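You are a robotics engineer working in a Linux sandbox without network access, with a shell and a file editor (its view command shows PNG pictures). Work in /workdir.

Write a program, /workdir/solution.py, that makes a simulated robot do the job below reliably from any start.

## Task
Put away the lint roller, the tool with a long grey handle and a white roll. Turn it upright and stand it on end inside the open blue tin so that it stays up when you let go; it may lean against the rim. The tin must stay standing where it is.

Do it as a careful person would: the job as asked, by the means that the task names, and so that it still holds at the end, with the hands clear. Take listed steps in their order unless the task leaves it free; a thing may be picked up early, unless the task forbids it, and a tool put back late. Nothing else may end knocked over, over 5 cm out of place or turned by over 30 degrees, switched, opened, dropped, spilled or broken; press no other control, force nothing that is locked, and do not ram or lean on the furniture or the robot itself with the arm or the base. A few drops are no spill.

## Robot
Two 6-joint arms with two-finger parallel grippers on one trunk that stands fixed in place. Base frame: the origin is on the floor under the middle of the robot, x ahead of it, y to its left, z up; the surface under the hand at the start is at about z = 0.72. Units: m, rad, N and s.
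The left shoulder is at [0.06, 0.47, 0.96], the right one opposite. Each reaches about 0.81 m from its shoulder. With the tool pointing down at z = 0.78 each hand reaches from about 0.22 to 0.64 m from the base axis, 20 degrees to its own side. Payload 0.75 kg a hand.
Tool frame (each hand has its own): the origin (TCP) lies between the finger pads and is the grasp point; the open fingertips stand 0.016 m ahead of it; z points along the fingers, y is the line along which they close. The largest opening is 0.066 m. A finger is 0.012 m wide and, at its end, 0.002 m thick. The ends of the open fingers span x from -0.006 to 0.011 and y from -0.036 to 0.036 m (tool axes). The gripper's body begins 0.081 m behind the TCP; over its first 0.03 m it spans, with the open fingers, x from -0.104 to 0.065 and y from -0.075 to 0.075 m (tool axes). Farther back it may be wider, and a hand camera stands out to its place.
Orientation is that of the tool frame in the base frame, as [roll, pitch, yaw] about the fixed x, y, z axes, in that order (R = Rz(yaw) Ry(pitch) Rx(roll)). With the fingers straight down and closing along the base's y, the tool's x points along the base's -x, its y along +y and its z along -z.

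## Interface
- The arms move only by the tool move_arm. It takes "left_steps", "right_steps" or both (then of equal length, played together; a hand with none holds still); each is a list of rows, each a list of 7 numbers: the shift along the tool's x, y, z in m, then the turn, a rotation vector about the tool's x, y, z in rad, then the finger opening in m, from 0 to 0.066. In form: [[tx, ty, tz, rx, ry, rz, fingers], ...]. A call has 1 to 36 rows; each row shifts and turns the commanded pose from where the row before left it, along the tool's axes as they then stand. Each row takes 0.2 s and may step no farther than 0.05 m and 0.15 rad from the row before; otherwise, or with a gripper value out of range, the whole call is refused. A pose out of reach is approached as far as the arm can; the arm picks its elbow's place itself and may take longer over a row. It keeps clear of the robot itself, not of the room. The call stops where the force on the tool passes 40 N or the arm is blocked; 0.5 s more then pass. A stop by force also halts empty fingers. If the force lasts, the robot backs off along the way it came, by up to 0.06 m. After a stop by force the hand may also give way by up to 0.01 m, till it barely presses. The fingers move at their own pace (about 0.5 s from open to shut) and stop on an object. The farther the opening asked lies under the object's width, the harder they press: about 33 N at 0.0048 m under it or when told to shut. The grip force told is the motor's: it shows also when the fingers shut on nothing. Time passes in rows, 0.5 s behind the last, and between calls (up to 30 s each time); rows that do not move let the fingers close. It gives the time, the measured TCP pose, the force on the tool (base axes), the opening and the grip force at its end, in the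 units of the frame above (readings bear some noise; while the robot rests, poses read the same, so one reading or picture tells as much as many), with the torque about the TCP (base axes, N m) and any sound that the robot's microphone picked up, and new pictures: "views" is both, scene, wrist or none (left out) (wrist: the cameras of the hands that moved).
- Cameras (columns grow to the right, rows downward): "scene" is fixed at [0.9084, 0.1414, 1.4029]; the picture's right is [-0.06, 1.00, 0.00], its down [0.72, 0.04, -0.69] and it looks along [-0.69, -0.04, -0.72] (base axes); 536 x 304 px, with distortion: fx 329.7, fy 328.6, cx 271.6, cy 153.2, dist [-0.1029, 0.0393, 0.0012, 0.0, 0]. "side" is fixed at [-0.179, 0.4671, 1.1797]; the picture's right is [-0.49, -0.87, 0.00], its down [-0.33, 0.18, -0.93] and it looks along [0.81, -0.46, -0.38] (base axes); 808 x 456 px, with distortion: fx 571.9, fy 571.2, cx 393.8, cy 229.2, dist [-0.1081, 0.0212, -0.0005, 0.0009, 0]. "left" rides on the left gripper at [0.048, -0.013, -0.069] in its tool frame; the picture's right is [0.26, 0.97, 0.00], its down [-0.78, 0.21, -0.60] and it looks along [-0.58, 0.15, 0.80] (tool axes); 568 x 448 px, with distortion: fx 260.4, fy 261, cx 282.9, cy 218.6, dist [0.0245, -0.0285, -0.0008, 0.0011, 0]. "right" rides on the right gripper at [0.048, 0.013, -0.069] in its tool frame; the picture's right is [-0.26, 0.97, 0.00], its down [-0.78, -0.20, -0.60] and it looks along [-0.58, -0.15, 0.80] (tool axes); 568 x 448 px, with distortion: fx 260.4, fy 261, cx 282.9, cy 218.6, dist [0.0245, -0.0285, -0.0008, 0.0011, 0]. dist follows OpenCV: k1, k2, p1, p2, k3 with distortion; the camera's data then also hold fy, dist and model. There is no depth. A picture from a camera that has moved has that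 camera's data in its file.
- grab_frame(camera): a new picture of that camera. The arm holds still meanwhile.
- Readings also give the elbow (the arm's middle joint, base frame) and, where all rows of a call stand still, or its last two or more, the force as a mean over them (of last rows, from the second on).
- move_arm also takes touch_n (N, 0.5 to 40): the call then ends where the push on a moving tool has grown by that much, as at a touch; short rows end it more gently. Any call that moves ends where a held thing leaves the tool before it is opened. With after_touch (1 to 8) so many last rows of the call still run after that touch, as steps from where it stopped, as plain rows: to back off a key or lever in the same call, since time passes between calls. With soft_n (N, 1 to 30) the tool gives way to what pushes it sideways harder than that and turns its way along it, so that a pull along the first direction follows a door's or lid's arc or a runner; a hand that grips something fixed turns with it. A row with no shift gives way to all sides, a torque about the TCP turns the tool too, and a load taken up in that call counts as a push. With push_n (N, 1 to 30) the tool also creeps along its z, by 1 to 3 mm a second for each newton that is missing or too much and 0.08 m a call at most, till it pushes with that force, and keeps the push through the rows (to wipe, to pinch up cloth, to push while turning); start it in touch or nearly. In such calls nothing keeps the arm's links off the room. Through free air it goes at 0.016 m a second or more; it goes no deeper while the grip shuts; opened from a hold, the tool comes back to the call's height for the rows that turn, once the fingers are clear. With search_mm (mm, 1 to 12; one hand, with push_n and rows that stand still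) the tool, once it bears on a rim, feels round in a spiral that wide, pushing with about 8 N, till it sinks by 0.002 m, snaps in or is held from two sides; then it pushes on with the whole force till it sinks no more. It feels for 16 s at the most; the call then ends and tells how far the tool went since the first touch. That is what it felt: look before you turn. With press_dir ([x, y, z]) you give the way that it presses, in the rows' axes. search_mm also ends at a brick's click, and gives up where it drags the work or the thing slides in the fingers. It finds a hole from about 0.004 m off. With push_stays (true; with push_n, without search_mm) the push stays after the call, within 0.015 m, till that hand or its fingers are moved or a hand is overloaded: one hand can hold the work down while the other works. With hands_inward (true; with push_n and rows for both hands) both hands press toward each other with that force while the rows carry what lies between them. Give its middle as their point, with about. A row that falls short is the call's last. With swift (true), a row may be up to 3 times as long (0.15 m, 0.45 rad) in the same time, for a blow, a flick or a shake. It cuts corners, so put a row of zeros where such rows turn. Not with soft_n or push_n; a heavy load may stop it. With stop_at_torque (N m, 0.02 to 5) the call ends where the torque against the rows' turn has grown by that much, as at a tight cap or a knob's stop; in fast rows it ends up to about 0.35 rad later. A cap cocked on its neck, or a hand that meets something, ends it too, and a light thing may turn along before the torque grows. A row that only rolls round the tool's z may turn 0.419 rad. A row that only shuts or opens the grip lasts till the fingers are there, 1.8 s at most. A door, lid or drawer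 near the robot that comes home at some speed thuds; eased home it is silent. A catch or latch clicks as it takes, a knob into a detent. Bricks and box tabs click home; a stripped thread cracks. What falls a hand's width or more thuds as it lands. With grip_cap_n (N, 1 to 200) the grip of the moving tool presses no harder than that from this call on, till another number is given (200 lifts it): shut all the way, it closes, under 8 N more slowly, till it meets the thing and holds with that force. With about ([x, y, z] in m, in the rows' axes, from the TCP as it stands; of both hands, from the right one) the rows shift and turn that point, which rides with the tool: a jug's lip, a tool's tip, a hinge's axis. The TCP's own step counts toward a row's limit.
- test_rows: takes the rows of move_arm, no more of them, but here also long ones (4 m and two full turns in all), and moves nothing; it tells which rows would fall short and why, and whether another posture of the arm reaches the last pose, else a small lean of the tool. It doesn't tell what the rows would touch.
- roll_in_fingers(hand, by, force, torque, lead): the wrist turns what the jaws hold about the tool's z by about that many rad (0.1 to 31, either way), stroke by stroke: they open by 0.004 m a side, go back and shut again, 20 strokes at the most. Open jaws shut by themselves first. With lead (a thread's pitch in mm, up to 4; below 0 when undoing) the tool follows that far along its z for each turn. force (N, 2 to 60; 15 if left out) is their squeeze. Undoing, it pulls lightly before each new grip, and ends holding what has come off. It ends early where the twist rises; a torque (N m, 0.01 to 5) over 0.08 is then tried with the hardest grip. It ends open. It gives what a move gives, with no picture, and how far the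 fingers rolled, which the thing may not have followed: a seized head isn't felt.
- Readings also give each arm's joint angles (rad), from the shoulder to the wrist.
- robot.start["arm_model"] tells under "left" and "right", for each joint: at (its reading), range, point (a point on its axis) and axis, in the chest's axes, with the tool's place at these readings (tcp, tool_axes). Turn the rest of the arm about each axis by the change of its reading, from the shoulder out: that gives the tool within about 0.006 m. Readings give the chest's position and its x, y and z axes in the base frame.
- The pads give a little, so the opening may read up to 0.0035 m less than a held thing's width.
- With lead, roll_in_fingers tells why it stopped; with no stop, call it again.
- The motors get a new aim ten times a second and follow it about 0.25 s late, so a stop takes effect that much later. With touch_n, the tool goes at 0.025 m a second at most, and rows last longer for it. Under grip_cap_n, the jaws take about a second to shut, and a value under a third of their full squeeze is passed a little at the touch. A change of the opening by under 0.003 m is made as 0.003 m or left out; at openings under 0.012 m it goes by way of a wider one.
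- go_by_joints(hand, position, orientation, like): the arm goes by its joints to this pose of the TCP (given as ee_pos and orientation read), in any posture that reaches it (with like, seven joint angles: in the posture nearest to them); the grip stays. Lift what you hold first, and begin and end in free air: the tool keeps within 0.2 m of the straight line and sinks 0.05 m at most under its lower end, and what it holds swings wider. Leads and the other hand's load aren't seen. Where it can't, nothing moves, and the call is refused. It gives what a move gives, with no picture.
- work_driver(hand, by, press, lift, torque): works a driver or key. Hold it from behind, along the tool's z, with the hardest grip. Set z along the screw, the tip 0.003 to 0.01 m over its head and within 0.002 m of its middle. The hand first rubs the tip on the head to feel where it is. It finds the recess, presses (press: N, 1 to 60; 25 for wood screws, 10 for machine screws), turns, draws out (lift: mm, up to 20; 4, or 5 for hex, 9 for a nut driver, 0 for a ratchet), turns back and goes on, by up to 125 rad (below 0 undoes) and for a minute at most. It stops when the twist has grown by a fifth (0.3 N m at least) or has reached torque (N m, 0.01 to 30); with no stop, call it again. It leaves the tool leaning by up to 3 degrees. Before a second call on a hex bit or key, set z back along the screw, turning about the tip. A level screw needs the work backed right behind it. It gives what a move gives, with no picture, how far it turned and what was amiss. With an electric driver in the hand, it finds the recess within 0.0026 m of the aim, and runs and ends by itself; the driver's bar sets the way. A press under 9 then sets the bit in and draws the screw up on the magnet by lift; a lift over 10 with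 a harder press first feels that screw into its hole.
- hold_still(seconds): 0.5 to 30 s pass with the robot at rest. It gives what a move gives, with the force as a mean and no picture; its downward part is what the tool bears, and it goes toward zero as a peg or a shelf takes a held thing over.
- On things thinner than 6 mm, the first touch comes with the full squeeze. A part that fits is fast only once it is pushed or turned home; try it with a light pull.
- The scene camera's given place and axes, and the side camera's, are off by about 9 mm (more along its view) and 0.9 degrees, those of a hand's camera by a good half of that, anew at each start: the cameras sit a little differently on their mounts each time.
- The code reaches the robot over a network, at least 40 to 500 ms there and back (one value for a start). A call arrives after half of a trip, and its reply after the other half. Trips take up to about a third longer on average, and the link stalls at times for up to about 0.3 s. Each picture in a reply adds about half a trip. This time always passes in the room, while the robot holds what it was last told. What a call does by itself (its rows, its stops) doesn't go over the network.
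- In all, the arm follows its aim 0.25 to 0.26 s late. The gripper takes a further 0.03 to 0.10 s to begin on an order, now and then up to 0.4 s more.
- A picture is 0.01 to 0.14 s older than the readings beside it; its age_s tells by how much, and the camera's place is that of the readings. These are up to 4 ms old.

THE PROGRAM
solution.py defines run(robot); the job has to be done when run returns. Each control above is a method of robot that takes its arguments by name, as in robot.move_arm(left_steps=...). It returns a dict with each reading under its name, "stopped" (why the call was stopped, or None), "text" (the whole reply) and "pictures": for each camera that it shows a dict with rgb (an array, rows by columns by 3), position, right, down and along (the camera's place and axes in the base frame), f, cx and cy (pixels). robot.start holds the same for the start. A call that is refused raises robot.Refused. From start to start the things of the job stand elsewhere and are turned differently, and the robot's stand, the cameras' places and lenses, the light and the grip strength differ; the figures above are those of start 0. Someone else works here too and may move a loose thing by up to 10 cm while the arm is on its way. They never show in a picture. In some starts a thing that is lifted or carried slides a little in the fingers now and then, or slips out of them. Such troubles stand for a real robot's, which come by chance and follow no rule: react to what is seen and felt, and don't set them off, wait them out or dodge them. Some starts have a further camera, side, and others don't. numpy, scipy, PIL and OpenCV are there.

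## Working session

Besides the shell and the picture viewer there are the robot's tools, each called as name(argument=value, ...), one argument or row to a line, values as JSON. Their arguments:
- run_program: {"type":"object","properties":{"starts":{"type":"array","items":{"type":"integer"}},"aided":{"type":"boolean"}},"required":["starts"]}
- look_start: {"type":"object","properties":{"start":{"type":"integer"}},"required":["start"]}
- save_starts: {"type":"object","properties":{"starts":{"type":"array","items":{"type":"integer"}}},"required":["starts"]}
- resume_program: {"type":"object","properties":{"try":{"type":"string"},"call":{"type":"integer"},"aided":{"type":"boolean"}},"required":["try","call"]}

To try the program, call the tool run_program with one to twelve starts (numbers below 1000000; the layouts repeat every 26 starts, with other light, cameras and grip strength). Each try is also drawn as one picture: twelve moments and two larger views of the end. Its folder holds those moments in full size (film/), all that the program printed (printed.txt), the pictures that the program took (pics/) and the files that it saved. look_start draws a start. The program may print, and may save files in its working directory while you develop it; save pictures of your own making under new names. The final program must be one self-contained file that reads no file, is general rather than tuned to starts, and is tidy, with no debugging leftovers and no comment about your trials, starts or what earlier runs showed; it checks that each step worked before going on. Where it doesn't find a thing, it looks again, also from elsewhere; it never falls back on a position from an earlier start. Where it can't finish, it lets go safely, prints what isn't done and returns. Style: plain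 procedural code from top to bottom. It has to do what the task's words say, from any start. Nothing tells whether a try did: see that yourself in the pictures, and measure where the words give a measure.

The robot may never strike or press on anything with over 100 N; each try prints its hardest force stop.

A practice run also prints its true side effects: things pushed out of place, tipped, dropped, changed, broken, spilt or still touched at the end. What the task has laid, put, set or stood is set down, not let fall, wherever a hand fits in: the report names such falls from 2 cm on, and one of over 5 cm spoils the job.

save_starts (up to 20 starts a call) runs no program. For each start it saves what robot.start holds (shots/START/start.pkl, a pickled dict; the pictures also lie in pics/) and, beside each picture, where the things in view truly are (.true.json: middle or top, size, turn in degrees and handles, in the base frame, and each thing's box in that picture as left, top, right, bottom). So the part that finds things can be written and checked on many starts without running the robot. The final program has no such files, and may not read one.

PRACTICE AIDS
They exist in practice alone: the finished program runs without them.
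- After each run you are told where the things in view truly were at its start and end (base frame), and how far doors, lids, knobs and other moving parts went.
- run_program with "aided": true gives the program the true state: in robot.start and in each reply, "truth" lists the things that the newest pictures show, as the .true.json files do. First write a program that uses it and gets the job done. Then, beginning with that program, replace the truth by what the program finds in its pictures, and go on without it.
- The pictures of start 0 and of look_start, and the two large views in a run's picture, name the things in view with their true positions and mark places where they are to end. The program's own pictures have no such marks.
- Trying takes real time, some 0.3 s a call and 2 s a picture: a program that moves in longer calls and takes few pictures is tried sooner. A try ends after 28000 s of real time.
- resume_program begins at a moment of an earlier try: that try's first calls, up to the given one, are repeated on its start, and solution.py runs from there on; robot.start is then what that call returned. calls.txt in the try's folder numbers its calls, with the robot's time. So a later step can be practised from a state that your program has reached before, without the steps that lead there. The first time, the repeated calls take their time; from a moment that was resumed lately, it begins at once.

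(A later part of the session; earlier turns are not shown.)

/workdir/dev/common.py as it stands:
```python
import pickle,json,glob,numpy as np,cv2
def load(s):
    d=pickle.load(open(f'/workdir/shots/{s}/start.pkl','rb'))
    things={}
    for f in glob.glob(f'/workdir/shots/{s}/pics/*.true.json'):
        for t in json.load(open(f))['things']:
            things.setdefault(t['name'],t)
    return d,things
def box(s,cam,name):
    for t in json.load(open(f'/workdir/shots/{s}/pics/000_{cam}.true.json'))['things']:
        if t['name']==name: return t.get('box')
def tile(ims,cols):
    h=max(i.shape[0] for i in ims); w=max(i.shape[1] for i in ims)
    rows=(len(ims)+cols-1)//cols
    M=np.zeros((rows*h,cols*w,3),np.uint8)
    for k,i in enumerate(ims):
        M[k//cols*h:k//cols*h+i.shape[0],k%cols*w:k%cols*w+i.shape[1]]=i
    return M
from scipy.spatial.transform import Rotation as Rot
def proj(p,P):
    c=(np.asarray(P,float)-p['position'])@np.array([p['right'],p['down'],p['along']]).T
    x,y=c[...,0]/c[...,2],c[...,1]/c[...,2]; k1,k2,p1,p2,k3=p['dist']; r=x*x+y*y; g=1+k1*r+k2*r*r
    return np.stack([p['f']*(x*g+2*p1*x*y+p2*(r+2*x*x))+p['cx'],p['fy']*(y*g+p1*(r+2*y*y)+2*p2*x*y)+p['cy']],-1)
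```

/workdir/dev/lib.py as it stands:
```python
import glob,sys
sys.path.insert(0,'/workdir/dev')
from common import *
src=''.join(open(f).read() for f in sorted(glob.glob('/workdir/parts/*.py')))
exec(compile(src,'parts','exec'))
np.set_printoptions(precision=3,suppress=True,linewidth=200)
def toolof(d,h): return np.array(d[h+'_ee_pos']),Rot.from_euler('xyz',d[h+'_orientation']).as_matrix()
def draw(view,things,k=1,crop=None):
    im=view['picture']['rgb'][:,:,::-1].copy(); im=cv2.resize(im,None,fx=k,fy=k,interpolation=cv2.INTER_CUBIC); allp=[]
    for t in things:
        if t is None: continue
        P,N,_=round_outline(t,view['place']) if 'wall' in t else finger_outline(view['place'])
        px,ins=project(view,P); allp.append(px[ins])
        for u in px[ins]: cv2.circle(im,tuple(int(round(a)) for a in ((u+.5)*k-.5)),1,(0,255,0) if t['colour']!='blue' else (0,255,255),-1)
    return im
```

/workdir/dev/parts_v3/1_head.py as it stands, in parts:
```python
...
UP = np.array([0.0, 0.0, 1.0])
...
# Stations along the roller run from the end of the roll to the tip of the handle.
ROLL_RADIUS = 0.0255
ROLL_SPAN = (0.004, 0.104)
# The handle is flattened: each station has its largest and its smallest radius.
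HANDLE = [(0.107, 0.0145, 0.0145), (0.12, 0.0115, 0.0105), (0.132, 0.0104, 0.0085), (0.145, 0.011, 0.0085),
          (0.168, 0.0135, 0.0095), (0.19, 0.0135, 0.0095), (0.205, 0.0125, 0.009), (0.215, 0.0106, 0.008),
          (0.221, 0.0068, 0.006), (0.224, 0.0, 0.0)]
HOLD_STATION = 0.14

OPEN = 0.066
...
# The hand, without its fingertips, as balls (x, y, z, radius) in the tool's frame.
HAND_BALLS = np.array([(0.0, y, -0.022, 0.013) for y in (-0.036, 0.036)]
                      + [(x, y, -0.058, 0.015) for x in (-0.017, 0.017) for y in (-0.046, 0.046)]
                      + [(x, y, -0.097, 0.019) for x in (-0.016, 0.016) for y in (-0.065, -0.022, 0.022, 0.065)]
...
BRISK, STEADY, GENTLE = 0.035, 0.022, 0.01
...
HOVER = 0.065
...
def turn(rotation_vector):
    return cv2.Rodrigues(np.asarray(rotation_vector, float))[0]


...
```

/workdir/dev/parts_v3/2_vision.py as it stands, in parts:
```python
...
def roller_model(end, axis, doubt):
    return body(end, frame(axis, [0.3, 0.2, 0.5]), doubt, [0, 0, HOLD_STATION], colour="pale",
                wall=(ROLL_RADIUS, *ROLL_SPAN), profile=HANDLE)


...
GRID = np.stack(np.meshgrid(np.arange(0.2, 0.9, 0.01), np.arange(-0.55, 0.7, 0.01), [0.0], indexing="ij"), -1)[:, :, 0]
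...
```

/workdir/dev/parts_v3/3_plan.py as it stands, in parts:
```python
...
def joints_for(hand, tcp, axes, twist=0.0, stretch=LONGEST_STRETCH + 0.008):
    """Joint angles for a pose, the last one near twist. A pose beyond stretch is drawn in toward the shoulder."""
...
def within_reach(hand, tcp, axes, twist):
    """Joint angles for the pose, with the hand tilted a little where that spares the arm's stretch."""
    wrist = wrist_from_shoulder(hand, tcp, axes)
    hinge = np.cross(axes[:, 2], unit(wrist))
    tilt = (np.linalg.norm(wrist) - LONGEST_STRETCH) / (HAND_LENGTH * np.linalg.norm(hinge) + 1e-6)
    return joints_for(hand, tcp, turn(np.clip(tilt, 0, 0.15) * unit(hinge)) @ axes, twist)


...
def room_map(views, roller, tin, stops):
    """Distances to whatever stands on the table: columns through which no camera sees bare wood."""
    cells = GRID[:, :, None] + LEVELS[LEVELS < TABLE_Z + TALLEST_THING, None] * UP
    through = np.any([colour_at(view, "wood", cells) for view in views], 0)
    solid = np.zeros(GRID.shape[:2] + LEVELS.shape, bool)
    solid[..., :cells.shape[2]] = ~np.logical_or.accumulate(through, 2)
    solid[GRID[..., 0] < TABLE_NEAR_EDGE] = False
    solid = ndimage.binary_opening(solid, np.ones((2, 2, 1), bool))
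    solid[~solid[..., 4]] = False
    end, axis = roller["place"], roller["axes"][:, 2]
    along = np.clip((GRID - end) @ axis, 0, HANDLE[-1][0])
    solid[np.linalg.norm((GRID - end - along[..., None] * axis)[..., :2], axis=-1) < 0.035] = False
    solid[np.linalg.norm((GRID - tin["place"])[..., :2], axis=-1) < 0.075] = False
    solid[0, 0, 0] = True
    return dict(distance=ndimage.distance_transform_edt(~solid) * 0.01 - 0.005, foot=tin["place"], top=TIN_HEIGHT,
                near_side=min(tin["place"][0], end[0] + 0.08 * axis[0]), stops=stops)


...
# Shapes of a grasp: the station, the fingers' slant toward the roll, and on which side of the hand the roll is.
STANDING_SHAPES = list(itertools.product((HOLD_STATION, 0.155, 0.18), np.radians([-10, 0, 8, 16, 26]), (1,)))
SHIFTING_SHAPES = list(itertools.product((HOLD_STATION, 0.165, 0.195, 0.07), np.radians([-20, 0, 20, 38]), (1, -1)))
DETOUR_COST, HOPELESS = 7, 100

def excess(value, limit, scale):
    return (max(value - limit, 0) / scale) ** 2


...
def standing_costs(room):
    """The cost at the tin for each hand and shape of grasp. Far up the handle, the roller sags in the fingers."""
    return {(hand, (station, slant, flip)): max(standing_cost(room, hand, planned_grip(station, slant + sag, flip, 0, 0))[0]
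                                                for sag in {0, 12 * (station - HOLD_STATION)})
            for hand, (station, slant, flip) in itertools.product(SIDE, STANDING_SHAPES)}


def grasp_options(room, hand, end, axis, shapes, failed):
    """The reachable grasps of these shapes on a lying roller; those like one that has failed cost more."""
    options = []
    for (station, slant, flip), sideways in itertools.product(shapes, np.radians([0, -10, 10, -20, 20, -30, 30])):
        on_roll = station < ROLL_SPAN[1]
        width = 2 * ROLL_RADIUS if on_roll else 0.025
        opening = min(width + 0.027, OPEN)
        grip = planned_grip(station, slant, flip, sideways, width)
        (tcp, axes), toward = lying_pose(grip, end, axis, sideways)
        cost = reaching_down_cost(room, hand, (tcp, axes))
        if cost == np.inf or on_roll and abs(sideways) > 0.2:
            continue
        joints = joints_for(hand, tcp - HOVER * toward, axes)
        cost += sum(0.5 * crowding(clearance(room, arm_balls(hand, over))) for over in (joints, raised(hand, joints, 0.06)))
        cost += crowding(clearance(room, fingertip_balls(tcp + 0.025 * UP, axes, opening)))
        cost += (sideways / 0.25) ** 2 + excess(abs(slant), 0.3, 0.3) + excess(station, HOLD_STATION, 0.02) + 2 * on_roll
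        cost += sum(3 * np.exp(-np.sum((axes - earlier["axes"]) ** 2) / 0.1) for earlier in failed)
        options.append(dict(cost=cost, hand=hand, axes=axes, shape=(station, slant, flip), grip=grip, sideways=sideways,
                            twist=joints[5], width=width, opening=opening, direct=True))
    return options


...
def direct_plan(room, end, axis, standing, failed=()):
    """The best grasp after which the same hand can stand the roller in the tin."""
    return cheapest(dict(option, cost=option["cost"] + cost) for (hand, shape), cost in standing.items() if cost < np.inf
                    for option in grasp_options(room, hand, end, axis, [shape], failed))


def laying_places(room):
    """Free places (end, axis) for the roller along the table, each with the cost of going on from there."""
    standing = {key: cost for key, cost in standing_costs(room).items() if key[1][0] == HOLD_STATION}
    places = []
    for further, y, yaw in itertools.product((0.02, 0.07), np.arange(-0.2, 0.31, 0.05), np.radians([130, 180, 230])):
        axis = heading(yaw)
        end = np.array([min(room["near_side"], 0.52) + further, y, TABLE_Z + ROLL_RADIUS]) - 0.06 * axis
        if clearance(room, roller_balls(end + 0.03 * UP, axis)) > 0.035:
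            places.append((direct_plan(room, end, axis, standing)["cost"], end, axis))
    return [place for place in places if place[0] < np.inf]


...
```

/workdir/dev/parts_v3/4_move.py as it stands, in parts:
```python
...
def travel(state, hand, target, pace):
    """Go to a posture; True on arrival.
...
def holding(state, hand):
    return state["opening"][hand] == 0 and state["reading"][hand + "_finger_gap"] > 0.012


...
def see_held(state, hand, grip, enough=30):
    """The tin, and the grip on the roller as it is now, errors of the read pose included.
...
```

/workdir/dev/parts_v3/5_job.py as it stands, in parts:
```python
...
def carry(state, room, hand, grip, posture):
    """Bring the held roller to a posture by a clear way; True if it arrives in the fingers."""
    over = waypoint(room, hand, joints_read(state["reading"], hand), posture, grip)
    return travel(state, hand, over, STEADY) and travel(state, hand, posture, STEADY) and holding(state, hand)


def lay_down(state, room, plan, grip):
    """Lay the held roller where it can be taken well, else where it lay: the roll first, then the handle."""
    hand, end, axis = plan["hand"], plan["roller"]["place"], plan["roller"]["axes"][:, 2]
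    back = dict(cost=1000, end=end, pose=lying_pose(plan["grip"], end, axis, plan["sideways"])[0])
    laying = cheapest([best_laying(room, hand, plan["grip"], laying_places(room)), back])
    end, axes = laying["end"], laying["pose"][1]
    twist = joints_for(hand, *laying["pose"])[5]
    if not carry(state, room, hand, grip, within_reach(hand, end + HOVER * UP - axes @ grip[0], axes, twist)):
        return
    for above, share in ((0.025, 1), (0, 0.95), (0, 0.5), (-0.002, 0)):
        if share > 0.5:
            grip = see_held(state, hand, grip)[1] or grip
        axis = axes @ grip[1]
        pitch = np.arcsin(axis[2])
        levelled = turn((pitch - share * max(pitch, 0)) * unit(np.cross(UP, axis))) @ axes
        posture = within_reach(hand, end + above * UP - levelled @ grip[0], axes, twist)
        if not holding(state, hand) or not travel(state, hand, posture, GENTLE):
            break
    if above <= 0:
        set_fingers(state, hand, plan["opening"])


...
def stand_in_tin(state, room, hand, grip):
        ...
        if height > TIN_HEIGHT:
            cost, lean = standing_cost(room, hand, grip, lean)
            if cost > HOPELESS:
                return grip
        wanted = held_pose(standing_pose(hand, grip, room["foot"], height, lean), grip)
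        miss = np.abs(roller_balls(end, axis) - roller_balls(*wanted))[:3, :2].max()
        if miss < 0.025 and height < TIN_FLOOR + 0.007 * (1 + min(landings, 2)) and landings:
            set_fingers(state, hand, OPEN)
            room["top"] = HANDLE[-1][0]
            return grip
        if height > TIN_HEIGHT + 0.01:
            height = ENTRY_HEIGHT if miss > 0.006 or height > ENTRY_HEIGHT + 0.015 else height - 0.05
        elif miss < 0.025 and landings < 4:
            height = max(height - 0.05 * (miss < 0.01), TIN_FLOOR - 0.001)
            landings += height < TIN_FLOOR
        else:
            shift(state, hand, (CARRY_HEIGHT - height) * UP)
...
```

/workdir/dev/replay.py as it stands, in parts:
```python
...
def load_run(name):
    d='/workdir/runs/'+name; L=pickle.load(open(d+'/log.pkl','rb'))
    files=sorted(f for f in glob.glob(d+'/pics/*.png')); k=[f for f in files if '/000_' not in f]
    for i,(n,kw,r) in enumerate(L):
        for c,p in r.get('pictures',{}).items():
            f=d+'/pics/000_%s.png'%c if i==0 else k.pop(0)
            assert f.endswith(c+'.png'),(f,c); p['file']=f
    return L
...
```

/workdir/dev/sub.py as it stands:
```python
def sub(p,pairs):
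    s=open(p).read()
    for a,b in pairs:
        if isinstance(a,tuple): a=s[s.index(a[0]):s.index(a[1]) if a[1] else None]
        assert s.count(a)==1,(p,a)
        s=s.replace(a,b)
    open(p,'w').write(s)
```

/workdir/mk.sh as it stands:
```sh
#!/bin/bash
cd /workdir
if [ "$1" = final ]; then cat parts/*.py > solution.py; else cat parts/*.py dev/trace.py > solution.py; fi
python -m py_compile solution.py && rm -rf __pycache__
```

```bash
cd /workdir && python - <<'E'
import sys; sys.path.insert(0,'dev')
from sub import sub
sub('parts/1_head.py',[('HOLD_STATION = 0.14\n','# The fingers hold the handle best by its waist, which is also nearest to the weight of the roll.\nWAIST = 0.132\n')])
sub('parts/2_vision.py',[('[0, 0, HOLD_STATION]','[0, 0, WAIST]')])
sub('parts/3_plan.py',[
('(HOLD_STATION, 0.155, 0.18)','(WAIST, 0.141, 0.155, 0.18)'),
('(HOLD_STATION, 0.165, 0.195, 0.07)','(WAIST, 0.16, 0.195, 0.07)'),
('{0, 12 * (station - HOLD_STATION)}','{0, 10 * (station - WAIST)}'),
('excess(station, HOLD_STATION, 0.02) + 2 * on_roll','(2 if on_roll else (station - WAIST) / 0.008)'),
('key[1][0] == HOLD_STATION','key[1][0] < 0.15'),
('''    """Free places (end, axis) for the roller along the table, each with the cost of going on from there."""''',
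 '''    """Free places (cost, end, axis) for the roller: cheap where it is easily taken and well back from the table's edge."""'''),
('(0.02, 0.07), np.arange','(0.02, 0.06, 0.1), np.arange'),
('''            places.append((direct_plan(room, end, axis, standing)["cost"], end, axis))
''','''            overhang = excess(room["near_side"], end[0] + ROLLER_LENGTH * axis[0], 0.05)
            places.append((direct_plan(room, end, axis, standing)["cost"] + overhang, end, axis))
'''),
('np.clip((GRID - end) @ axis, 0, HANDLE[-1][0])','np.clip((GRID - end) @ axis, 0, ROLLER_LENGTH)'),
('DETOUR_COST, HOPELESS = 7, 100','DETOUR_COST, HOPELESS = 8, 100')])
sub('parts/1_head.py',[('ROLL_RADIUS = 0.0255\n','ROLLER_LENGTH = 0.224\nROLL_RADIUS = 0.0255\n'),('(0.224, 0.0, 0.0)]','(ROLLER_LENGTH, 0.0, 0.0)]')])
sub('parts/5_job.py',[('room["top"] = HANDLE[-1][0]','room["top"] = ROLLER_LENGTH'),
(('''    end, axes = laying["end"], laying["pose"][1]''','''    if above <= 0:'''),
'''    end, axes = laying["end"], laying["pose"][1]
    along, twist = axes @ plan["grip"][1], joints_for(hand, *laying["pose"])[5]
    if not carry(state, room, hand, grip, within_reach(hand, end + HOVER * UP - axes @ grip[0], axes, twist)):
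        return
    for above, share in ((0.025, 1), (0, 0.95), (0, 0.65), (0, 0.35), (-0.002, 0)):
        if share > 0.9:
            grip = see_held(state, hand, grip)[1] or grip
        axis, hinge = axes @ grip[1], np.cross(along, UP)
        pitch = np.arctan2(axis[2], axis @ along)
        lever = ROLL_RADIUS * UP - turn(-pitch * hinge) @ axes @ grip[0]
        tcp = end + (above - ROLL_RADIUS) * UP + turn(share * max(pitch, 0) * hinge) @ lever
        if not holding(state, hand) or not travel(state, hand, within_reach(hand, tcp, axes, twist), GENTLE):
            break
''')])
E
grep -n "HOLD_STATION" -r parts dev/*.py; cd dev && (python t_plan.py 0 13 > /tmp/a.txt & python t_plan.py 13 26 > /tmp/b.txt; wait); cat /tmp/a.txt /tmp/b.txt | cut -c1-240
```

```text
0 l cost 2.1 st 0.132 sl 16 fl 1 side -10 q [-0.305  1.207 -0.36 ] str 0.535 clr 0.041 stand [0.99 0.  ] path rol 0.040 arm 0.068 top 0.26 over -0.01 None 0.3 0.1s
1 l cost 2.3 st 0.132 sl 8 fl 1 side 0 q [0.01  0.535 3.097] str 0.408 clr 0.045 stand [2.14 0.05] path rol 0.029 arm 0.105 top 0.20 over 0.01 None 0.4 0.1s
2 l cost 4.4 st 0.132 sl 0 fl 1 side -10 q [ 0.144  0.475 -2.005] str 0.389 clr 0.034 stand [2.86 0.05] path rol 0.030 arm 0.033 top 0.24 over -0.00 None 0.4 0.1s
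3 l cost 2.1 st 0.132 sl 26 fl 1 side 10 q [0.339 0.692 2.034] str 0.554 clr 0.034 stand [0.43 0.  ] path rol 0.029 arm 0.049 top 0.18 over -0.00 None 0.3 0.1s
4 l cost 2.1 st 0.132 sl 16 fl 1 side 10 q [0.352 1.117 0.631] str 0.536 clr 0.041 stand [0.99 0.  ] path rol 0.036 arm 0.094 top 0.23 over -0.00 None 0.3 0.1s
5 l cost 1.4 st 0.132 sl 26 fl 1 side 0 q [0.725 0.709 1.204] str 0.423 clr 0.025 stand [0.64 0.  ] path rol 0.039 arm 0.047 top 0.25 over 0.01 None 0.4 0.1s
6 l cost 2.8 st 0.132 sl 8 fl 1 side 0 q [-0.055  1.244 -0.349] str 0.553 clr 0.042 stand [2.14 0.05] path rol 0.040 arm 0.069 top 0.26 over -0.01 None 0.3 0.1s
7 l cost 4.8 st 0.132 sl 0 fl 1 side 10 q [0.173 1.074 0.393] str 0.563 clr 0.041 stand [2.86 0.05] path rol 0.036 arm 0.101 top 0.23 over -0.00 None 0.3 0.1s
8 l cost 7.7 st 0.132 sl 0 fl 1 side -10 q [ 0.013  0.991 -1.659] str 0.565 clr 0.016 stand [2.86 0.05] path rol 0.039 arm 0.013 top 0.26 over -0.00 None 0.3 0.1s
9 l cost 1.7 st 0.132 sl 16 fl 1 side 0 q [0.092 1.289 0.293] str 0.535 clr 0.044 stand [1.59 0.  ] path rol 0.033 arm 0.104 top 0.21 over -0.01 None 0.4 0.1s
10 r cost 7.1 st 0.132 sl 26 fl 1 side 30 q [0.463 0.5   1.526] str 0.565 clr 0.030 stand [0.24 0.  ] path rol 0.033 arm 0.056 top 0.18 over -0.00 None 0.3 0.1s
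11 l cost 1.7 st 0.132 sl 16 fl 1 side 0 q [0.057 0.523 2.991] str 0.460 clr 0.044 stand [1.45 0.  ] path rol 0.026 arm 0.097 top 0.18 over -0.00 None 0.4 0.1s
12 l cost 14.0 st 0.132 sl -20 fl -1 side 0 q [0.385 0.919 1.863] str 0.545 clr 0.043 stand [ inf 0.16] path rol 0.050 arm 0.089 top 0.10 over 0.03 (np.float64(11.5), array([0.579, 0.146, 0.745])) 1.0 0.1s
13 l cost 0.9 st 0.132 sl 26 fl 1 side 0 q [0.63  0.718 1.614] str 0.487 clr 0.042 stand [0.66 0.  ] path rol 0.035 arm 0.081 top 0.22 over 0.01 None 0.4 0.1s
14 l cost 0.9 st 0.132 sl 26 fl 1 side 0 q [0.623 0.817 1.151] str 0.444 clr 0.038 stand [0.64 0.  ] path rol 0.038 arm 0.069 top 0.24 over 0.01 None 0.4 0.1s
15 l cost 1.4 st 0.132 sl 26 fl 1 side -10 q [0.705 0.709 1.895] str 0.477 clr 0.040 stand [0.43 0.  ] path rol 0.028 arm 0.100 top 0.21 over -0.00 None 0.4 0.1s
16 l cost 3.3 st 0.132 sl 26 fl 1 side 10 q [-0.44   0.418 -2.778] str 0.487 clr 0.039 stand [0.91 0.  ] path rol 0.035 arm 0.058 top 0.23 over -0.00 None 0.4 0.1s
17 l cost 6.9 st 0.132 sl 0 fl 1 side 10 q [ 0.173  1.239 -0.474] str 0.567 clr 0.015 stand [2.86 0.05] path rol 0.039 arm 0.012 top 0.26 over -0.00 None 0.3 0.1s
18 l cost 0.9 st 0.132 sl 26 fl 1 side 0 q [0.58  0.885 0.944] str 0.433 clr 0.043 stand [0.64 0.  ] path rol 0.036 arm 0.097 top 0.23 over -0.00 None 0.4 0.1s
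19 l cost 1.2 st 0.132 sl 26 fl 1 side 0 q [0.639 0.525 1.824] str 0.451 clr 0.043 stand [0.64 0.  ] path rol 0.032 arm 0.077 top 0.23 over 0.01 None 0.4 0.1s
20 l cost 2.1 st 0.132 sl 8 fl 1 side 0 q [0.059 0.605 2.849] str 0.432 clr 0.045 stand [2.14 0.05] path rol 0.028 arm 0.090 top 0.19 over 0.01 None 0.4 0.1s
21 l cost 3.4 st 0.132 sl 16 fl 1 side 0 q [0.066 0.621 2.95 ] str 0.494 clr 0.044 stand [3.43 0.05] path rol 0.032 arm 0.066 top 0.18 over 0.02 None 0.3 0.1s
22 l cost 5.2 st 0.132 sl 8 fl 1 side -20 q [-0.366  0.929 -0.856] str 0.563 clr 0.037 stand [1.3 0. ] path rol 0.006 arm 0.060 top 0.33 over 0.00 None 0.3 0.1s
23 l cost 0.9 st 0.132 sl 26 fl 1 side 0 q [-0.613  0.716 -1.633] str 0.487 clr 0.043 stand [0.64 0.  ] path rol 0.036 arm 0.051 top 0.22 over -0.00 None 0.4 0.1s
24 l cost 1.4 st 0.132 sl 16 fl 1 side 0 q [-0.063  0.629 -2.952] str 0.492 clr 0.045 stand [1.45 0.  ] path rol 0.031 arm 0.093 top 0.22 over -0.00 None 0.4 0.1s
25 l cost 53.8 st 0.132 sl 0 fl -1 side 0 q [0.013 0.809 1.567] str 0.458 clr 0.045 stand [106.48   0.05] path rol 0.036 arm 0.051 top 0.24 over -0.00 (np.float64(91.5), array([0.582, 0.296, 0.745])) 3.7 0.1s
```

```bash
cd /workdir && python - <<'E'
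import sys; sys.path.insert(0,'dev')
from sub import sub
sub('parts/1_head.py',[('''HAND_BALLS = np.array([(0.0, y, -0.022, 0.013) for y in (-0.036, 0.036)]
''','''HAND_BALLS = np.array([(0.0, y, -0.022, 0.013) for y in (-0.036, 0.036)] + [(0.011, 0, -0.044, 0.011)]
''')])
E
./mk.sh; cat >> solution.py <<'E'
_tk = take_roller
def take_roller(state, room, plan):
    state['reading'] = state['robot'].move_arm(**{plan['hand'] + '_steps': [[0, 0, 0, 0, 0, 0, OPEN]]}, grip_cap_n=12)
    return _tk(state, room, plan)
MOST_ATTEMPTS = 5
E
```

```text
(no output)
```

run_program(
  starts=[1031,1015,1026,1035,1023,28],
  aided=true,
)

```text
start 1031: the program ran to its end; ended at 102 s after 72 calls; force stops 0; side effects: none; picture: runs/015_start1031/film.png
truly, at the start (base frame, m): lint roller middle [0.582, 0.365, 0.746], turned -169.0 degrees; tin pegs top [0.429, -0.018, 0.724], turned -74.0 degrees; pegs tin middle [0.429, -0.018, 0.775], turned -74.0 degrees; radio tuning knob middle [0.511, 0.478, 0.776], turned to 0.0 degrees (shut 0.0, open 270.0); radio volume knob middle [0.51, 0.525, 0.776], turned to 0.0 degrees (shut 0.0, open 270.0); radio middle [0.56, 0.578, 0.816], turned -89.0 degrees; hand vacuum middle [0.623, -0.27, 0.796], turned -89.0 degrees
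truly, at the end (base frame, m): lint roller middle [0.432, -0.019, 0.832], turned 119.0 degrees; tin pegs top [0.429, -0.018, 0.724], turned -74.0 degrees
truly, parts that move: radio tuning knob turns from 0 (shut) to 270 (open) degrees: 0 at the start, 0 to 0 on the way, 0 at the end; radio volume knob turns from 0 (shut) to 270 (open) degrees: 0 at the start, 0 to 0 on the way, 0 at the end; hand vacuum power button slides from 0 (shut) to 2 (open) mm: -0 at the start, -0 to -0 on the way, -0 at the end
The lint roller stands in the tin.

start 1015: the program ran to its end; ended at 338 s after 202 calls; force stops 1, the hardest at 40 N; side effects: none; picture: runs/015_start1015/film.png
truly, at the start (base frame, m): lint roller middle [0.435, 0.211, 0.746], turned -34.0 degrees; pegs tin middle [0.573, -0.023, 0.775], turned -115.0 degrees; radio tuning knob middle [0.46, 0.444, 0.776], turned to 0.0 degrees (shut 0.0, open 270.0); radio volume knob middle [0.455, 0.491, 0.776], turned to 0.0 degrees (shut 0.0, open 270.0); hand vacuum power button middle [0.648, -0.372, 0.872], slid to -0.0 (shut 0.0, open 0.002); radio middle [0.501, 0.548, 0.816], turned -84.0 degrees; hand vacuum middle [0.64, -0.292, 0.796], turned -84.0 degrees
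truly, at the end (base frame, m): lint roller middle [0.571, -0.022, 0.832], turned 87.0 degrees; radio tuning knob middle [0.46, 0.444, 0.776], turned to 0.0 degrees (shut 0.0, open 270.0)
truly, parts that move: radio tuning knob turns from 0 (shut) to 270 (open) degrees: 0 at the start, 0 to 0 on the way, 0 at the end; radio volume knob turns from 0 (shut) to 270 (open) degrees: 0 at the start, 0 to 0 on the way, 0 at the end; hand vacuum power button slides from 0 (shut) to 2 (open) mm: -0 at the start, -0 to -0 on the way, -0 at the end
The roller is not where it was; looking for it again.
The lint roller stands in the tin.

start 1026: the program ran to its end; ended at 194 s after 135 calls; force stops 0; side effects: none; picture: runs/015_start1026/film.png
truly, at the start (base frame, m): lint roller middle [0.581, 0.238, 0.746], turned -147.0 degrees; tin pegs top [0.613, -0.085, 0.724], turned -80.0 degrees; pegs tin middle [0.613, -0.085, 0.775], turned -80.0 degrees; hand vacuum middle [0.583, -0.365, 0.796], turned -95.0 degrees; hand vacuum power button middle [0.576, -0.445, 0.872], slid to -0.0 (shut 0.0, open 0.002)
truly, at the end (base frame, m): lint roller middle [0.615, -0.086, 0.832], turned -136.0 degrees; tin pegs top [0.613, -0.085, 0.724], turned -80.0 degrees; hand vacuum power button middle [0.576, -0.445, 0.872], slid to -0.0 (shut 0.0, open 0.002)
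truly, parts that move: hand vacuum power button slides from 0 (shut) to 2 (open) mm: -0 at the start, -0 to -0 on the way, -0 at the end; radio tuning knob turns from 0 (shut) to 270 (open) degrees: 0 at the start, 0 to 0 on the way, 0 at the end; radio volume knob turns from 0 (shut) to 270 (open) degrees: 0 at the start, 0 to 0 on the way, 0 at the end
The lint roller stands in the tin.

start 1035: the program ran to its end; ended at 340 s after 233 calls; force stops 0; side effects: none; picture: runs/015_start1035/film.png
truly, at the start (base frame, m): lint roller middle [0.561, 0.201, 0.746], turned -22.0 degrees; tin pegs top [0.487, -0.165, 0.724], turned -27.0 degrees; pegs tin middle [0.487, -0.165, 0.775], turned -27.0 degrees; hand vacuum power button middle [0.623, -0.417, 0.872], slid to -0.0 (shut 0.0, open 0.002); hand vacuum middle [0.625, -0.337, 0.796], turned -92.0 degrees; radio tuning knob middle [0.595, 0.357, 0.776], turned to 0.0 degrees (shut 0.0, open 270.0); radio volume knob middle [0.596, 0.404, 0.776], turned to 0.0 degrees (shut 0.0, open 270.0); radio middle [0.649, 0.455, 0.816], turned -92.0 degrees
truly, at the end (base frame, m): lint roller middle [0.487, -0.164, 0.832], turned 109.0 degrees; tin pegs top [0.487, -0.165, 0.724], turned -27.0 degrees
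truly, parts that move: hand vacuum power button slides from 0 (shut) to 2 (open) mm: -0 at the start, -0 to -0 on the way, -0 at the end; radio tuning knob turns from 0 (shut) to 270 (open) degrees: 0 at the start, 0 to 0 on the way, 0 at the end; radio volume knob turns from 0 (shut) to 270 (open) degrees: 0 at the start, 0 to 0 on the way, 0 at the end
The lint roller stands in the tin.

start 1023: the program ran to its end; ended at 101 s after 70 calls; force stops 0; side effects: none; picture: runs/015_start1023/film.png
truly, at the start (base frame, m): lint roller middle [0.482, 0.274, 0.746], turned 134.0 degrees; radio tuning knob middle [0.595, 0.439, 0.776], turned to 0.0 degrees (shut 0.0, open 270.0); radio volume knob middle [0.599, 0.486, 0.776], turned to 0.0 degrees (shut 0.0, open 270.0); radio middle [0.655, 0.533, 0.816], turned -95.0 degrees; pegs tin middle [0.533, -0.078, 0.775], turned 89.0 degrees
truly, at the end (base frame, m): lint roller middle [0.535, -0.079, 0.832], turned 133.0 degrees; hand vacuum power button middle [0.563, -0.441, 0.872], slid to -0.0 (shut 0.0, open 0.002)
truly, parts that move: radio tuning knob turns from 0 (shut) to 270 (open) degrees: 0 at the start, 0 to 0 on the way, 0 at the end; radio volume knob turns from 0 (shut) to 270 (open) degrees: 0 at the start, 0 to 0 on the way, 0 at the end; hand vacuum power button slides from 0 (shut) to 2 (open) mm: -0 at the start, -0 to -0 on the way, -0 at the end
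The lint roller stands in the tin.

start 28: the program ran to its end; ended at 112 s after 77 calls; force stops 0; side effects: none; picture: runs/015_start28/film.png
truly, at the start (base frame, m): lint roller middle [0.462, 0.329, 0.746], turned -90.0 degrees; tin pegs top [0.426, -0.065, 0.724], turned 4.0 degrees; pegs tin middle [0.426, -0.065, 0.775], turned 4.0 degrees; radio tuning knob middle [0.537, 0.439, 0.776], turned to 0.0 degrees (shut 0.0, open 270.0); radio volume knob middle [0.536, 0.486, 0.776], turned to 0.0 degrees (shut 0.0, open 270.0); radio middle [0.586, 0.539, 0.816], turned -89.0 degrees
truly, at the end (base frame, m): lint roller middle [0.425, -0.062, 0.832], turned 130.0 degrees; tin pegs top [0.426, -0.065, 0.724], turned 4.0 degrees
truly, parts that move: radio tuning knob turns from 0 (shut) to 270 (open) degrees: 0 at the start, 0 to 0 on the way, 0 at the end; radio volume knob turns from 0 (shut) to 270 (open) degrees: 0 at the start, 0 to 0 on the way, 0 at the end; hand vacuum power button slides from 0 (shut) to 2 (open) mm: -0 at the start, -0 to -0 on the way, -0 at the end
The lint roller stands in the tin.
```

```bash
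cd /workdir; python dev/brief.py runs/015_start{1015,1035,1026} | grep -v "lying" | sed 's/(array(\[//; s/array//; s/mounts.*//' | cut -c1-150
```

```text
== runs/015_start1015
   #7 survey 119, 131, 124, 121]), 'err', ([ 4., -2.,  0.])) TRUE c [0.435, 0.211, 0.746] yaw -34.0 tilt 0 
   plan 0.4s cost 2.4 left shape [0.132 8.001 1. ] side 0 twist 3.12 direct True failed 0
   #24 survey 106,   0, 123, 118]), 'err', ([ 3., -3.,  0.])) TRUE c [0.419, 0.28, 0.746] yaw -37.0 tilt 0 
   plan 0.4s cost 3.0 left shape [0.132 8.001 1. ] side 10 twist -2.62 direct True failed 0
   #46 shut 0.0234 9.7
   #51 held slant 52 st 0.135 gap 0.0226 e-f [-90 234  18] seen [88 95 88] relerr [ 2. -3. -1.] tilt 39
   #56 held slant 64 st 0.130 gap 0.0205 e-f [-100  243   67] seen [ 65 105  99] relerr [ 1. -1. -1.] tilt 51
   #64 held slant 60 st 0.134 gap 0.0203 e-f [ 15 330  94] seen [ 0 71 93] relerr [-4.  3. -3.] tilt 55
   #69 held slant 67 st 0.129 gap 0.0203 e-f [ 20 333  44] seen [ 2 76 95] relerr [21.  1.  6.] tilt 55
   !! STOP stopped in row 10 (left hand): the force on the tool passed its limit at 40 N (the readings are from after the stop); the commanded pose is
   #73 travel l dp [12. -5. 30.] st 0.529
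   #82 survey 124,  30, 132, 126]), 'err', ([ 4.,  3., -1.])) TRUE c [0.544, 0.221, 0.746] yaw 47.0 tilt 18 
   plan 0.3s cost 1.9 left shape [ 0.132 16.001 1. ] side 0 twist 1.57 direct True failed 0
   #103 shut 0.0213 9.6
   #108 held slant 50 st 0.139 gap 0.0203 e-f [ 32 313  21] seen [24 85 90] relerr [1. 4. 0.] tilt 39
   #113 held slant 59 st 0.136 gap 0.02 e-f [ 21 301  64] seen [ 0 82 94] relerr [-1.  3. -1.] tilt 48
   #121 held slant 63 st 0.135 gap 0.0198 e-f [ 70 182  84] seen [ 0 87 91] relerr [ 0. -2. -1.] tilt 49
   #126 held slant 63 st 0.137 gap 0.0198 e-f [ 94 162  45] seen [ 0 88 90] relerr [ 0. -2. -2.] tilt 49
   #139 survey 128,   0, 117, 125]), 'err', ([ 3., -6.,  0.])) TRUE c [0.589, 0.236, 0.746] yaw -53.0 tilt 36 
   plan 0.3s cost 1.7 left shape [ 0.132 16.001 1. ] side 0 twist -2.47 direct True failed 0
   #160 shut 0.019 10.1
   #165 held slant 34 st 0.138 gap 0.0179 e-f [ 79 174  50] seen [ 0 85 87] relerr [-1. -2. -1.] tilt 46
   #172 held slant 30 st 0.139 gap 0.0179 e-f [ -8  11 165] seen [ 79 114  96] relerr [ 0.  0. -3.] tilt 89
   #177 held slant 30 st 0.139 gap 0.0179 e-f [ -3   6 131] seen [ 84 111 105] relerr [ 3.  0. -2.] tilt 91
   #182 held slant 29 st 0.140 gap 0.0179 e-f [-6 -1 82] seen [ 75 111  85] relerr [ 1.  0. -3.] tilt 93
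   #187 held slant 30 st 0.140 gap 0.0179 e-f [ 1  1 32] seen [61 82 75] relerr [ 1.  0. -3.] tilt 92
   #192 held slant 29 st 0.140 gap 0.0179 e-f [-4  1  2] seen [53 78 64] relerr [ 0.  0. -4.] tilt 92
   #202 survey  1,  0, 61, 79]), 'err', ([ 4.,  2., -2.])) TRUE c [0.571, -0.022, 0.832] yaw 87.0 tilt 90 
   max F (30.0, 0.54)
== runs/015_start1035
   #7 survey 127, 120, 127, 113]), 'err', ([ 4., -1.,  0.])) TRUE c [0.561, 0.201, 0.746] yaw -22.0 tilt 0 
   plan 0.3s cost 4.0 left shape [ 0.132 16.001 1. ] side 0 twist 2.98 direct True failed 0
   #28 shut 0.0206 10.1
   #33 held slant 42 st 0.134 gap 0.0219 e-f [169 324  26] seen [ 98 102  81] relerr [ 6. -1.  1.] tilt 27
   #38 held slant 43 st 0.135 gap 0.0219 e-f [168 322  88] seen [ 60 103  91] relerr [5. 0. 1.] tilt 27
   #46 held slant 62 st 0.131 gap 0.0218 e-f [123 287  56] seen [ 86 100  83] relerr [ 4. -1.  0.] tilt 47
   #51 held slant 62 st 0.132 gap 0.0214 e-f [148 251  45] seen [ 65 102  89] relerr [ 3. -2. -1.] tilt 47
   #64 survey 128, 130, 127, 124]), 'err', ([ 3., -3.,  0.])) TRUE c [0.564, 0.178, 0.746] yaw -50.0 tilt 0 
   plan 0.3s cost 4.0 left shape [ 0.132 16.001 1. ] side 0 twist -2.67 direct True failed 0
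   #85 shut 0.0219 9.6
   #90 held slant 30 st 0.126 gap 0.0217 e-f [150 262  57] seen [ 91  89 103] relerr [ 5. -2.  3.] tilt 16
   #96 held slant 31 st 0.128 gap 0.0217 e-f [140 263  91] seen [ 80  82 110] relerr [ 5. -3.  2.] tilt 15
   #101 held slant 31 st 0.129 gap 0.0217 e-f [141 259  50] seen [ 94  82 104] relerr [ 5. -1.  3.] tilt 15
   #114 survey 129, 131, 127, 120]), 'err', ([ 4., -3.,  0.])) TRUE c [0.554, 0.175, 0.746] yaw -49.0 tilt 0 
   plan 0.3s cost 6.1 left shape [ 0.132 16.001 1. ] side 10 twist -2.54 direct True failed 1
   #135 shut 0.0227 10.1
   #140 held slant 47 st 0.131 gap 0.0232 e-f [129 260  27] seen [95 95 85] relerr [ 4. -3.  1.] tilt 29
   #145 held slant 48 st 0.130 gap 0.0232 e-f [126 260  89] seen [61 95 83] relerr [ 4. -2.  1.] tilt 30
   #151 held slant 48 st 0.130 gap 0.0232 e-f [138 268  90] seen [54 93 94] relerr [ 5. -1.  1.] tilt 34
   #156 held slant 47 st 0.130 gap 0.0232 e-f [148 256  52] seen [74 94 95] relerr [ 4. -3.  2.] tilt 34
   #169 survey 127, 123, 127, 121]), 'err', ([ 3., -4.,  0.])) TRUE c [0.557, 0.179, 0.746] yaw -50.0 tilt 18 
   plan 0.3s cost 6.3 left shape [0.141 8.001 1. ] side -10 twist -2.91 direct True failed 2
   #190 shut 0.0224 10.4
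   #195 held slant 16 st 0.138 gap 0.022 e-f [146 264  66] seen [ 95  86 119] relerr [ 5. -3.  2.] tilt 21
   #203 held slant 19 st 0.136 gap 0.022 e-f [  8  15 166] seen [ 81 118  74] relerr [-1. -1. -4.] tilt 96
   #208 held slant 20 st 0.136 gap 0.022 e-f [ -5   6 132] seen [ 83 116  76] relerr [-1. -1. -3.] tilt 93
   #213 held slant 19 st 0.137 gap 0.022 e-f [-5  6 74] seen [83 96 63] relerr [-1. -1. -3.] tilt 92
   #218 held slant 19 st 0.135 gap 0.022 e-f [ 0  3 24] seen [76 77 55] relerr [ 0. -1. -2.] tilt 93
   #223 held slant 19 st 0.135 gap 0.022 e-f [-1  0  3] seen [64 68 56] relerr [-1. -1. -2.] tilt 93
   #233 survey 26, 69, 72, 56]), 'err', ([-2.,  6., -2.])) TRUE c [0.487, -0.164, 0.832] yaw 109.0 tilt 90 
   max F (32.0, 0.567)
== runs/015_start1026
   #7 survey 115, 116, 132, 134]), 'err', ([ 0., -4.,  0.])) TRUE c [0.581, 0.238, 0.746] yaw -147.0 tilt 0 
   plan 1.0s cost 14.2 left shape [ 0.132 -20.001 1. ] side -10 twist -1.23 direct False failed 0
   #28 shut 0.0229 12.2
   #33 held slant 6 st 0.140 gap 0.0228 e-f [-108  259   22] seen [ 70 106 123] relerr [-1. -3. -2.] tilt 28
   #38 held slant 47 st 0.145 gap 0.0226 e-f [-39 285  16] seen [ 63 100 116] relerr [ 0. -3. -4.] tilt 68
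   #43 held slant 47 st 0.145 gap 0.0226 e-f [-39 283  76] seen [ 34 106 115] relerr [ 1. -3. -4.] tilt 68
   #50 held slant 54 st 0.137 gap 0.0226 e-f [-36 214  96] seen [ 27 104 116] relerr [ 2.  1. -4.] tilt 76
   #55 held slant 54 st 0.136 gap 0.0226 e-f [-16 252  32] seen [ 54 105 125] relerr [ 2. -1. -2.] tilt 76
   #68 survey 126, 122, 133, 111]), 'err', ([8., 1., 0.])) TRUE c [0.483, 0.086, 0.746] yaw 50.0 tilt 18 
   plan 0.2s cost 5.6 right shape [ 0.155 26.002 1. ] side 0 twist -3.07 direct True failed 0
   #90 shut 0.0244 11.3
   #96 held slant 32 st 0.151 gap 0.0243 e-f [-51 253  72] seen [ 61  83 105] relerr [3. 3. 2.] tilt 15
   #105 held slant 32 st 0.155 gap 0.0243 e-f [  5  -1 156] seen [71 92 99] relerr [ 0.  1. -4.] tilt 90
   #110 held slant 32 st 0.155 gap 0.0243 e-f [ -1  -1 133] seen [ 95  96 108] relerr [ 1.  1. -3.] tilt 90
   #115 held slant 32 st 0.155 gap 0.0243 e-f [-3  3 83] seen [59 95 92] relerr [-1.  2. -5.] tilt 91
   #120 held slant 33 st 0.155 gap 0.0243 e-f [ 0  0 32] seen [54 77 66] relerr [ 0.  2. -5.] tilt 90
   #125 held slant 33 st 0.154 gap 0.0243 e-f [1 0 5] seen [48 56 61] relerr [-1.  2. -3.] tilt 90
   #135 survey 36, 76, 65, 76]), 'err', ([-7., -4., -3.])) TRUE c [0.615, -0.086, 0.832] yaw -136.0 tilt 90 
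   max F (38.0, 0.57)
```

```bash
cd /workdir && grep -E "^#(5[7-9]|6[0-9]|7[0-7]) " runs/015_start1015/trace.txt | cut -c1-260; ls runs/015_start1015/pics | sed -n '50,64p'; cd dev; python - <<'E'
from lib import *
from replay import *
L=load_run('015_start1015')
ims=[cv2.resize(cv2.imread(p['file']),(808,456)) for i in (55,56,68,69) for p in L[i][2]['pictures'].values()]
cv2.imwrite('z.png',tile(ims,2))
E
```

```text
#58 96.2 travel l to [0.468 0.259 0.898] dp [1. 0. 4.] way [-0.052  0.189 -0.359  0.169  0.222  1.782] lead [-1. 12. -6. -2. -2.  5.] F 14 st 0.460 gap 0.0205 j5 0.108
#60 108.2 travel l to [0.536 0.233 0.915] dp [ 1. -1. -0.] way [-0.077  0.291 -0.535  0.248  0.327  2.674] lead [-1.  5.  3. -0. -2.  4.] F 19 st 0.550 gap 0.0203 j5 -0.143
#64 0.0 held 0.7s grip (array([ 0.074, -0.007,  0.112]), array([-0.493,  0.024, -0.869])) end-foot [ 15. 330.  94.] c [0.549 0.252 0.9  ] ax [-0.374 -0.484  0.791] seen [ 0. 71. 93.] tin (array([ 0.575, -0.025,  0.72 ]), array([41., 81., 83.])) all [array([ 0.
#65 113.6 travel l to [0.545 0.239 0.861] dp [ 1. -1.  2.] way [ 0.019  0.061  0.072  0.001 -0.134 -0.003] lead [  4.   5.  14.  -1. -10.   2.] F 6 st 0.541 gap 0.0203 j5 -0.145
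#69 0.0 held 0.7s grip (array([ 0.078, -0.008,  0.111]), array([-0.32 ,  0.218, -0.922])) end-foot [ 20. 333.  44.] c [0.586 0.262 0.858] ax [-0.12  -0.481  0.869] seen [ 2. 76. 95.] tin (array([ 0.579, -0.019,  0.72 ]), array([41., 79., 84.])) all [array([ 0.
#70 119.0 travel l to [0.541 0.233 0.826] dp [-1. -3.  1.] way [-0.012  0.044  0.047  0.004 -0.084 -0.02 ] lead [ 1.  7. 13.  2. -3.  7.] F 10 st 0.534 gap 0.0198 j5 -0.15
#71 121.4 travel l to [0.522 0.21  0.796] dp [-0. -1.  0.] way [-0.052  0.032  0.051  0.005 -0.067 -0.059] lead [-1.  6. 14. -1. -8.  2.] F 6 st 0.527 gap 0.0187 j5 -0.159
#72 123.7 travel l to [0.509 0.195 0.758] dp [-1.  0.  1.] way [-0.034  0.061  0.023  0.004 -0.079 -0.045] lead [ -0.   8.  13.  -2. -11.  -1.] F 8 st 0.523 gap 0.0182 j5 -0.168
#73 126.2 travel l to [0.506 0.192 0.706] dp [12. -5. 30.] way [-0.007  0.107 -0.017  0.005 -0.091 -0.025] lead [0. 0. 0. 0. 0. 0.] F 9 st 0.529 gap 0.0174 j5 -0.18
#74 127.9 fingers left 0.052000000000000005 0.0525 0.2
#74 127.9 fingers left 0.052000000000000005 0.0525 0.2
#75 131.8 travel l to [0.506 0.178 0.826] dp [-1. -1.  2.] way [-0.027 -0.17   0.003 -0.016  0.171  0.007] lead [  0. -30.   5.  -6.   1.   2.] F 23 st 0.528 gap 0.0525 j5 -0.169
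#76 133.2 travel l to [0.505 0.177 0.828] dp [-1. -0. -0.] way [ 0. -0. -0. -0.  0.  0.] lead [  0. -28.   3.   2.   3.   2.] F 25 st 0.527 gap 0.066 j5 -0.162
#77 139.3 travel l to [0.253 0.365 1.16 ] dp [-6.  5.  8.] way [ 0.139 -1.457  0.682 -0.162  0.328 -1.569] lead [-14.  -1.   6.   6.  -1. -20.] F 13 st 0.397 gap 0.066 j5 0.01
056_right.png
057_scene.json
057_scene.png
058_side.json
058_side.png
062_right.json
062_right.png
063_scene.json
063_scene.png
064_side.json
064_side.png
072_right.json
072_right.png
073_scene.json
073_scene.png
```

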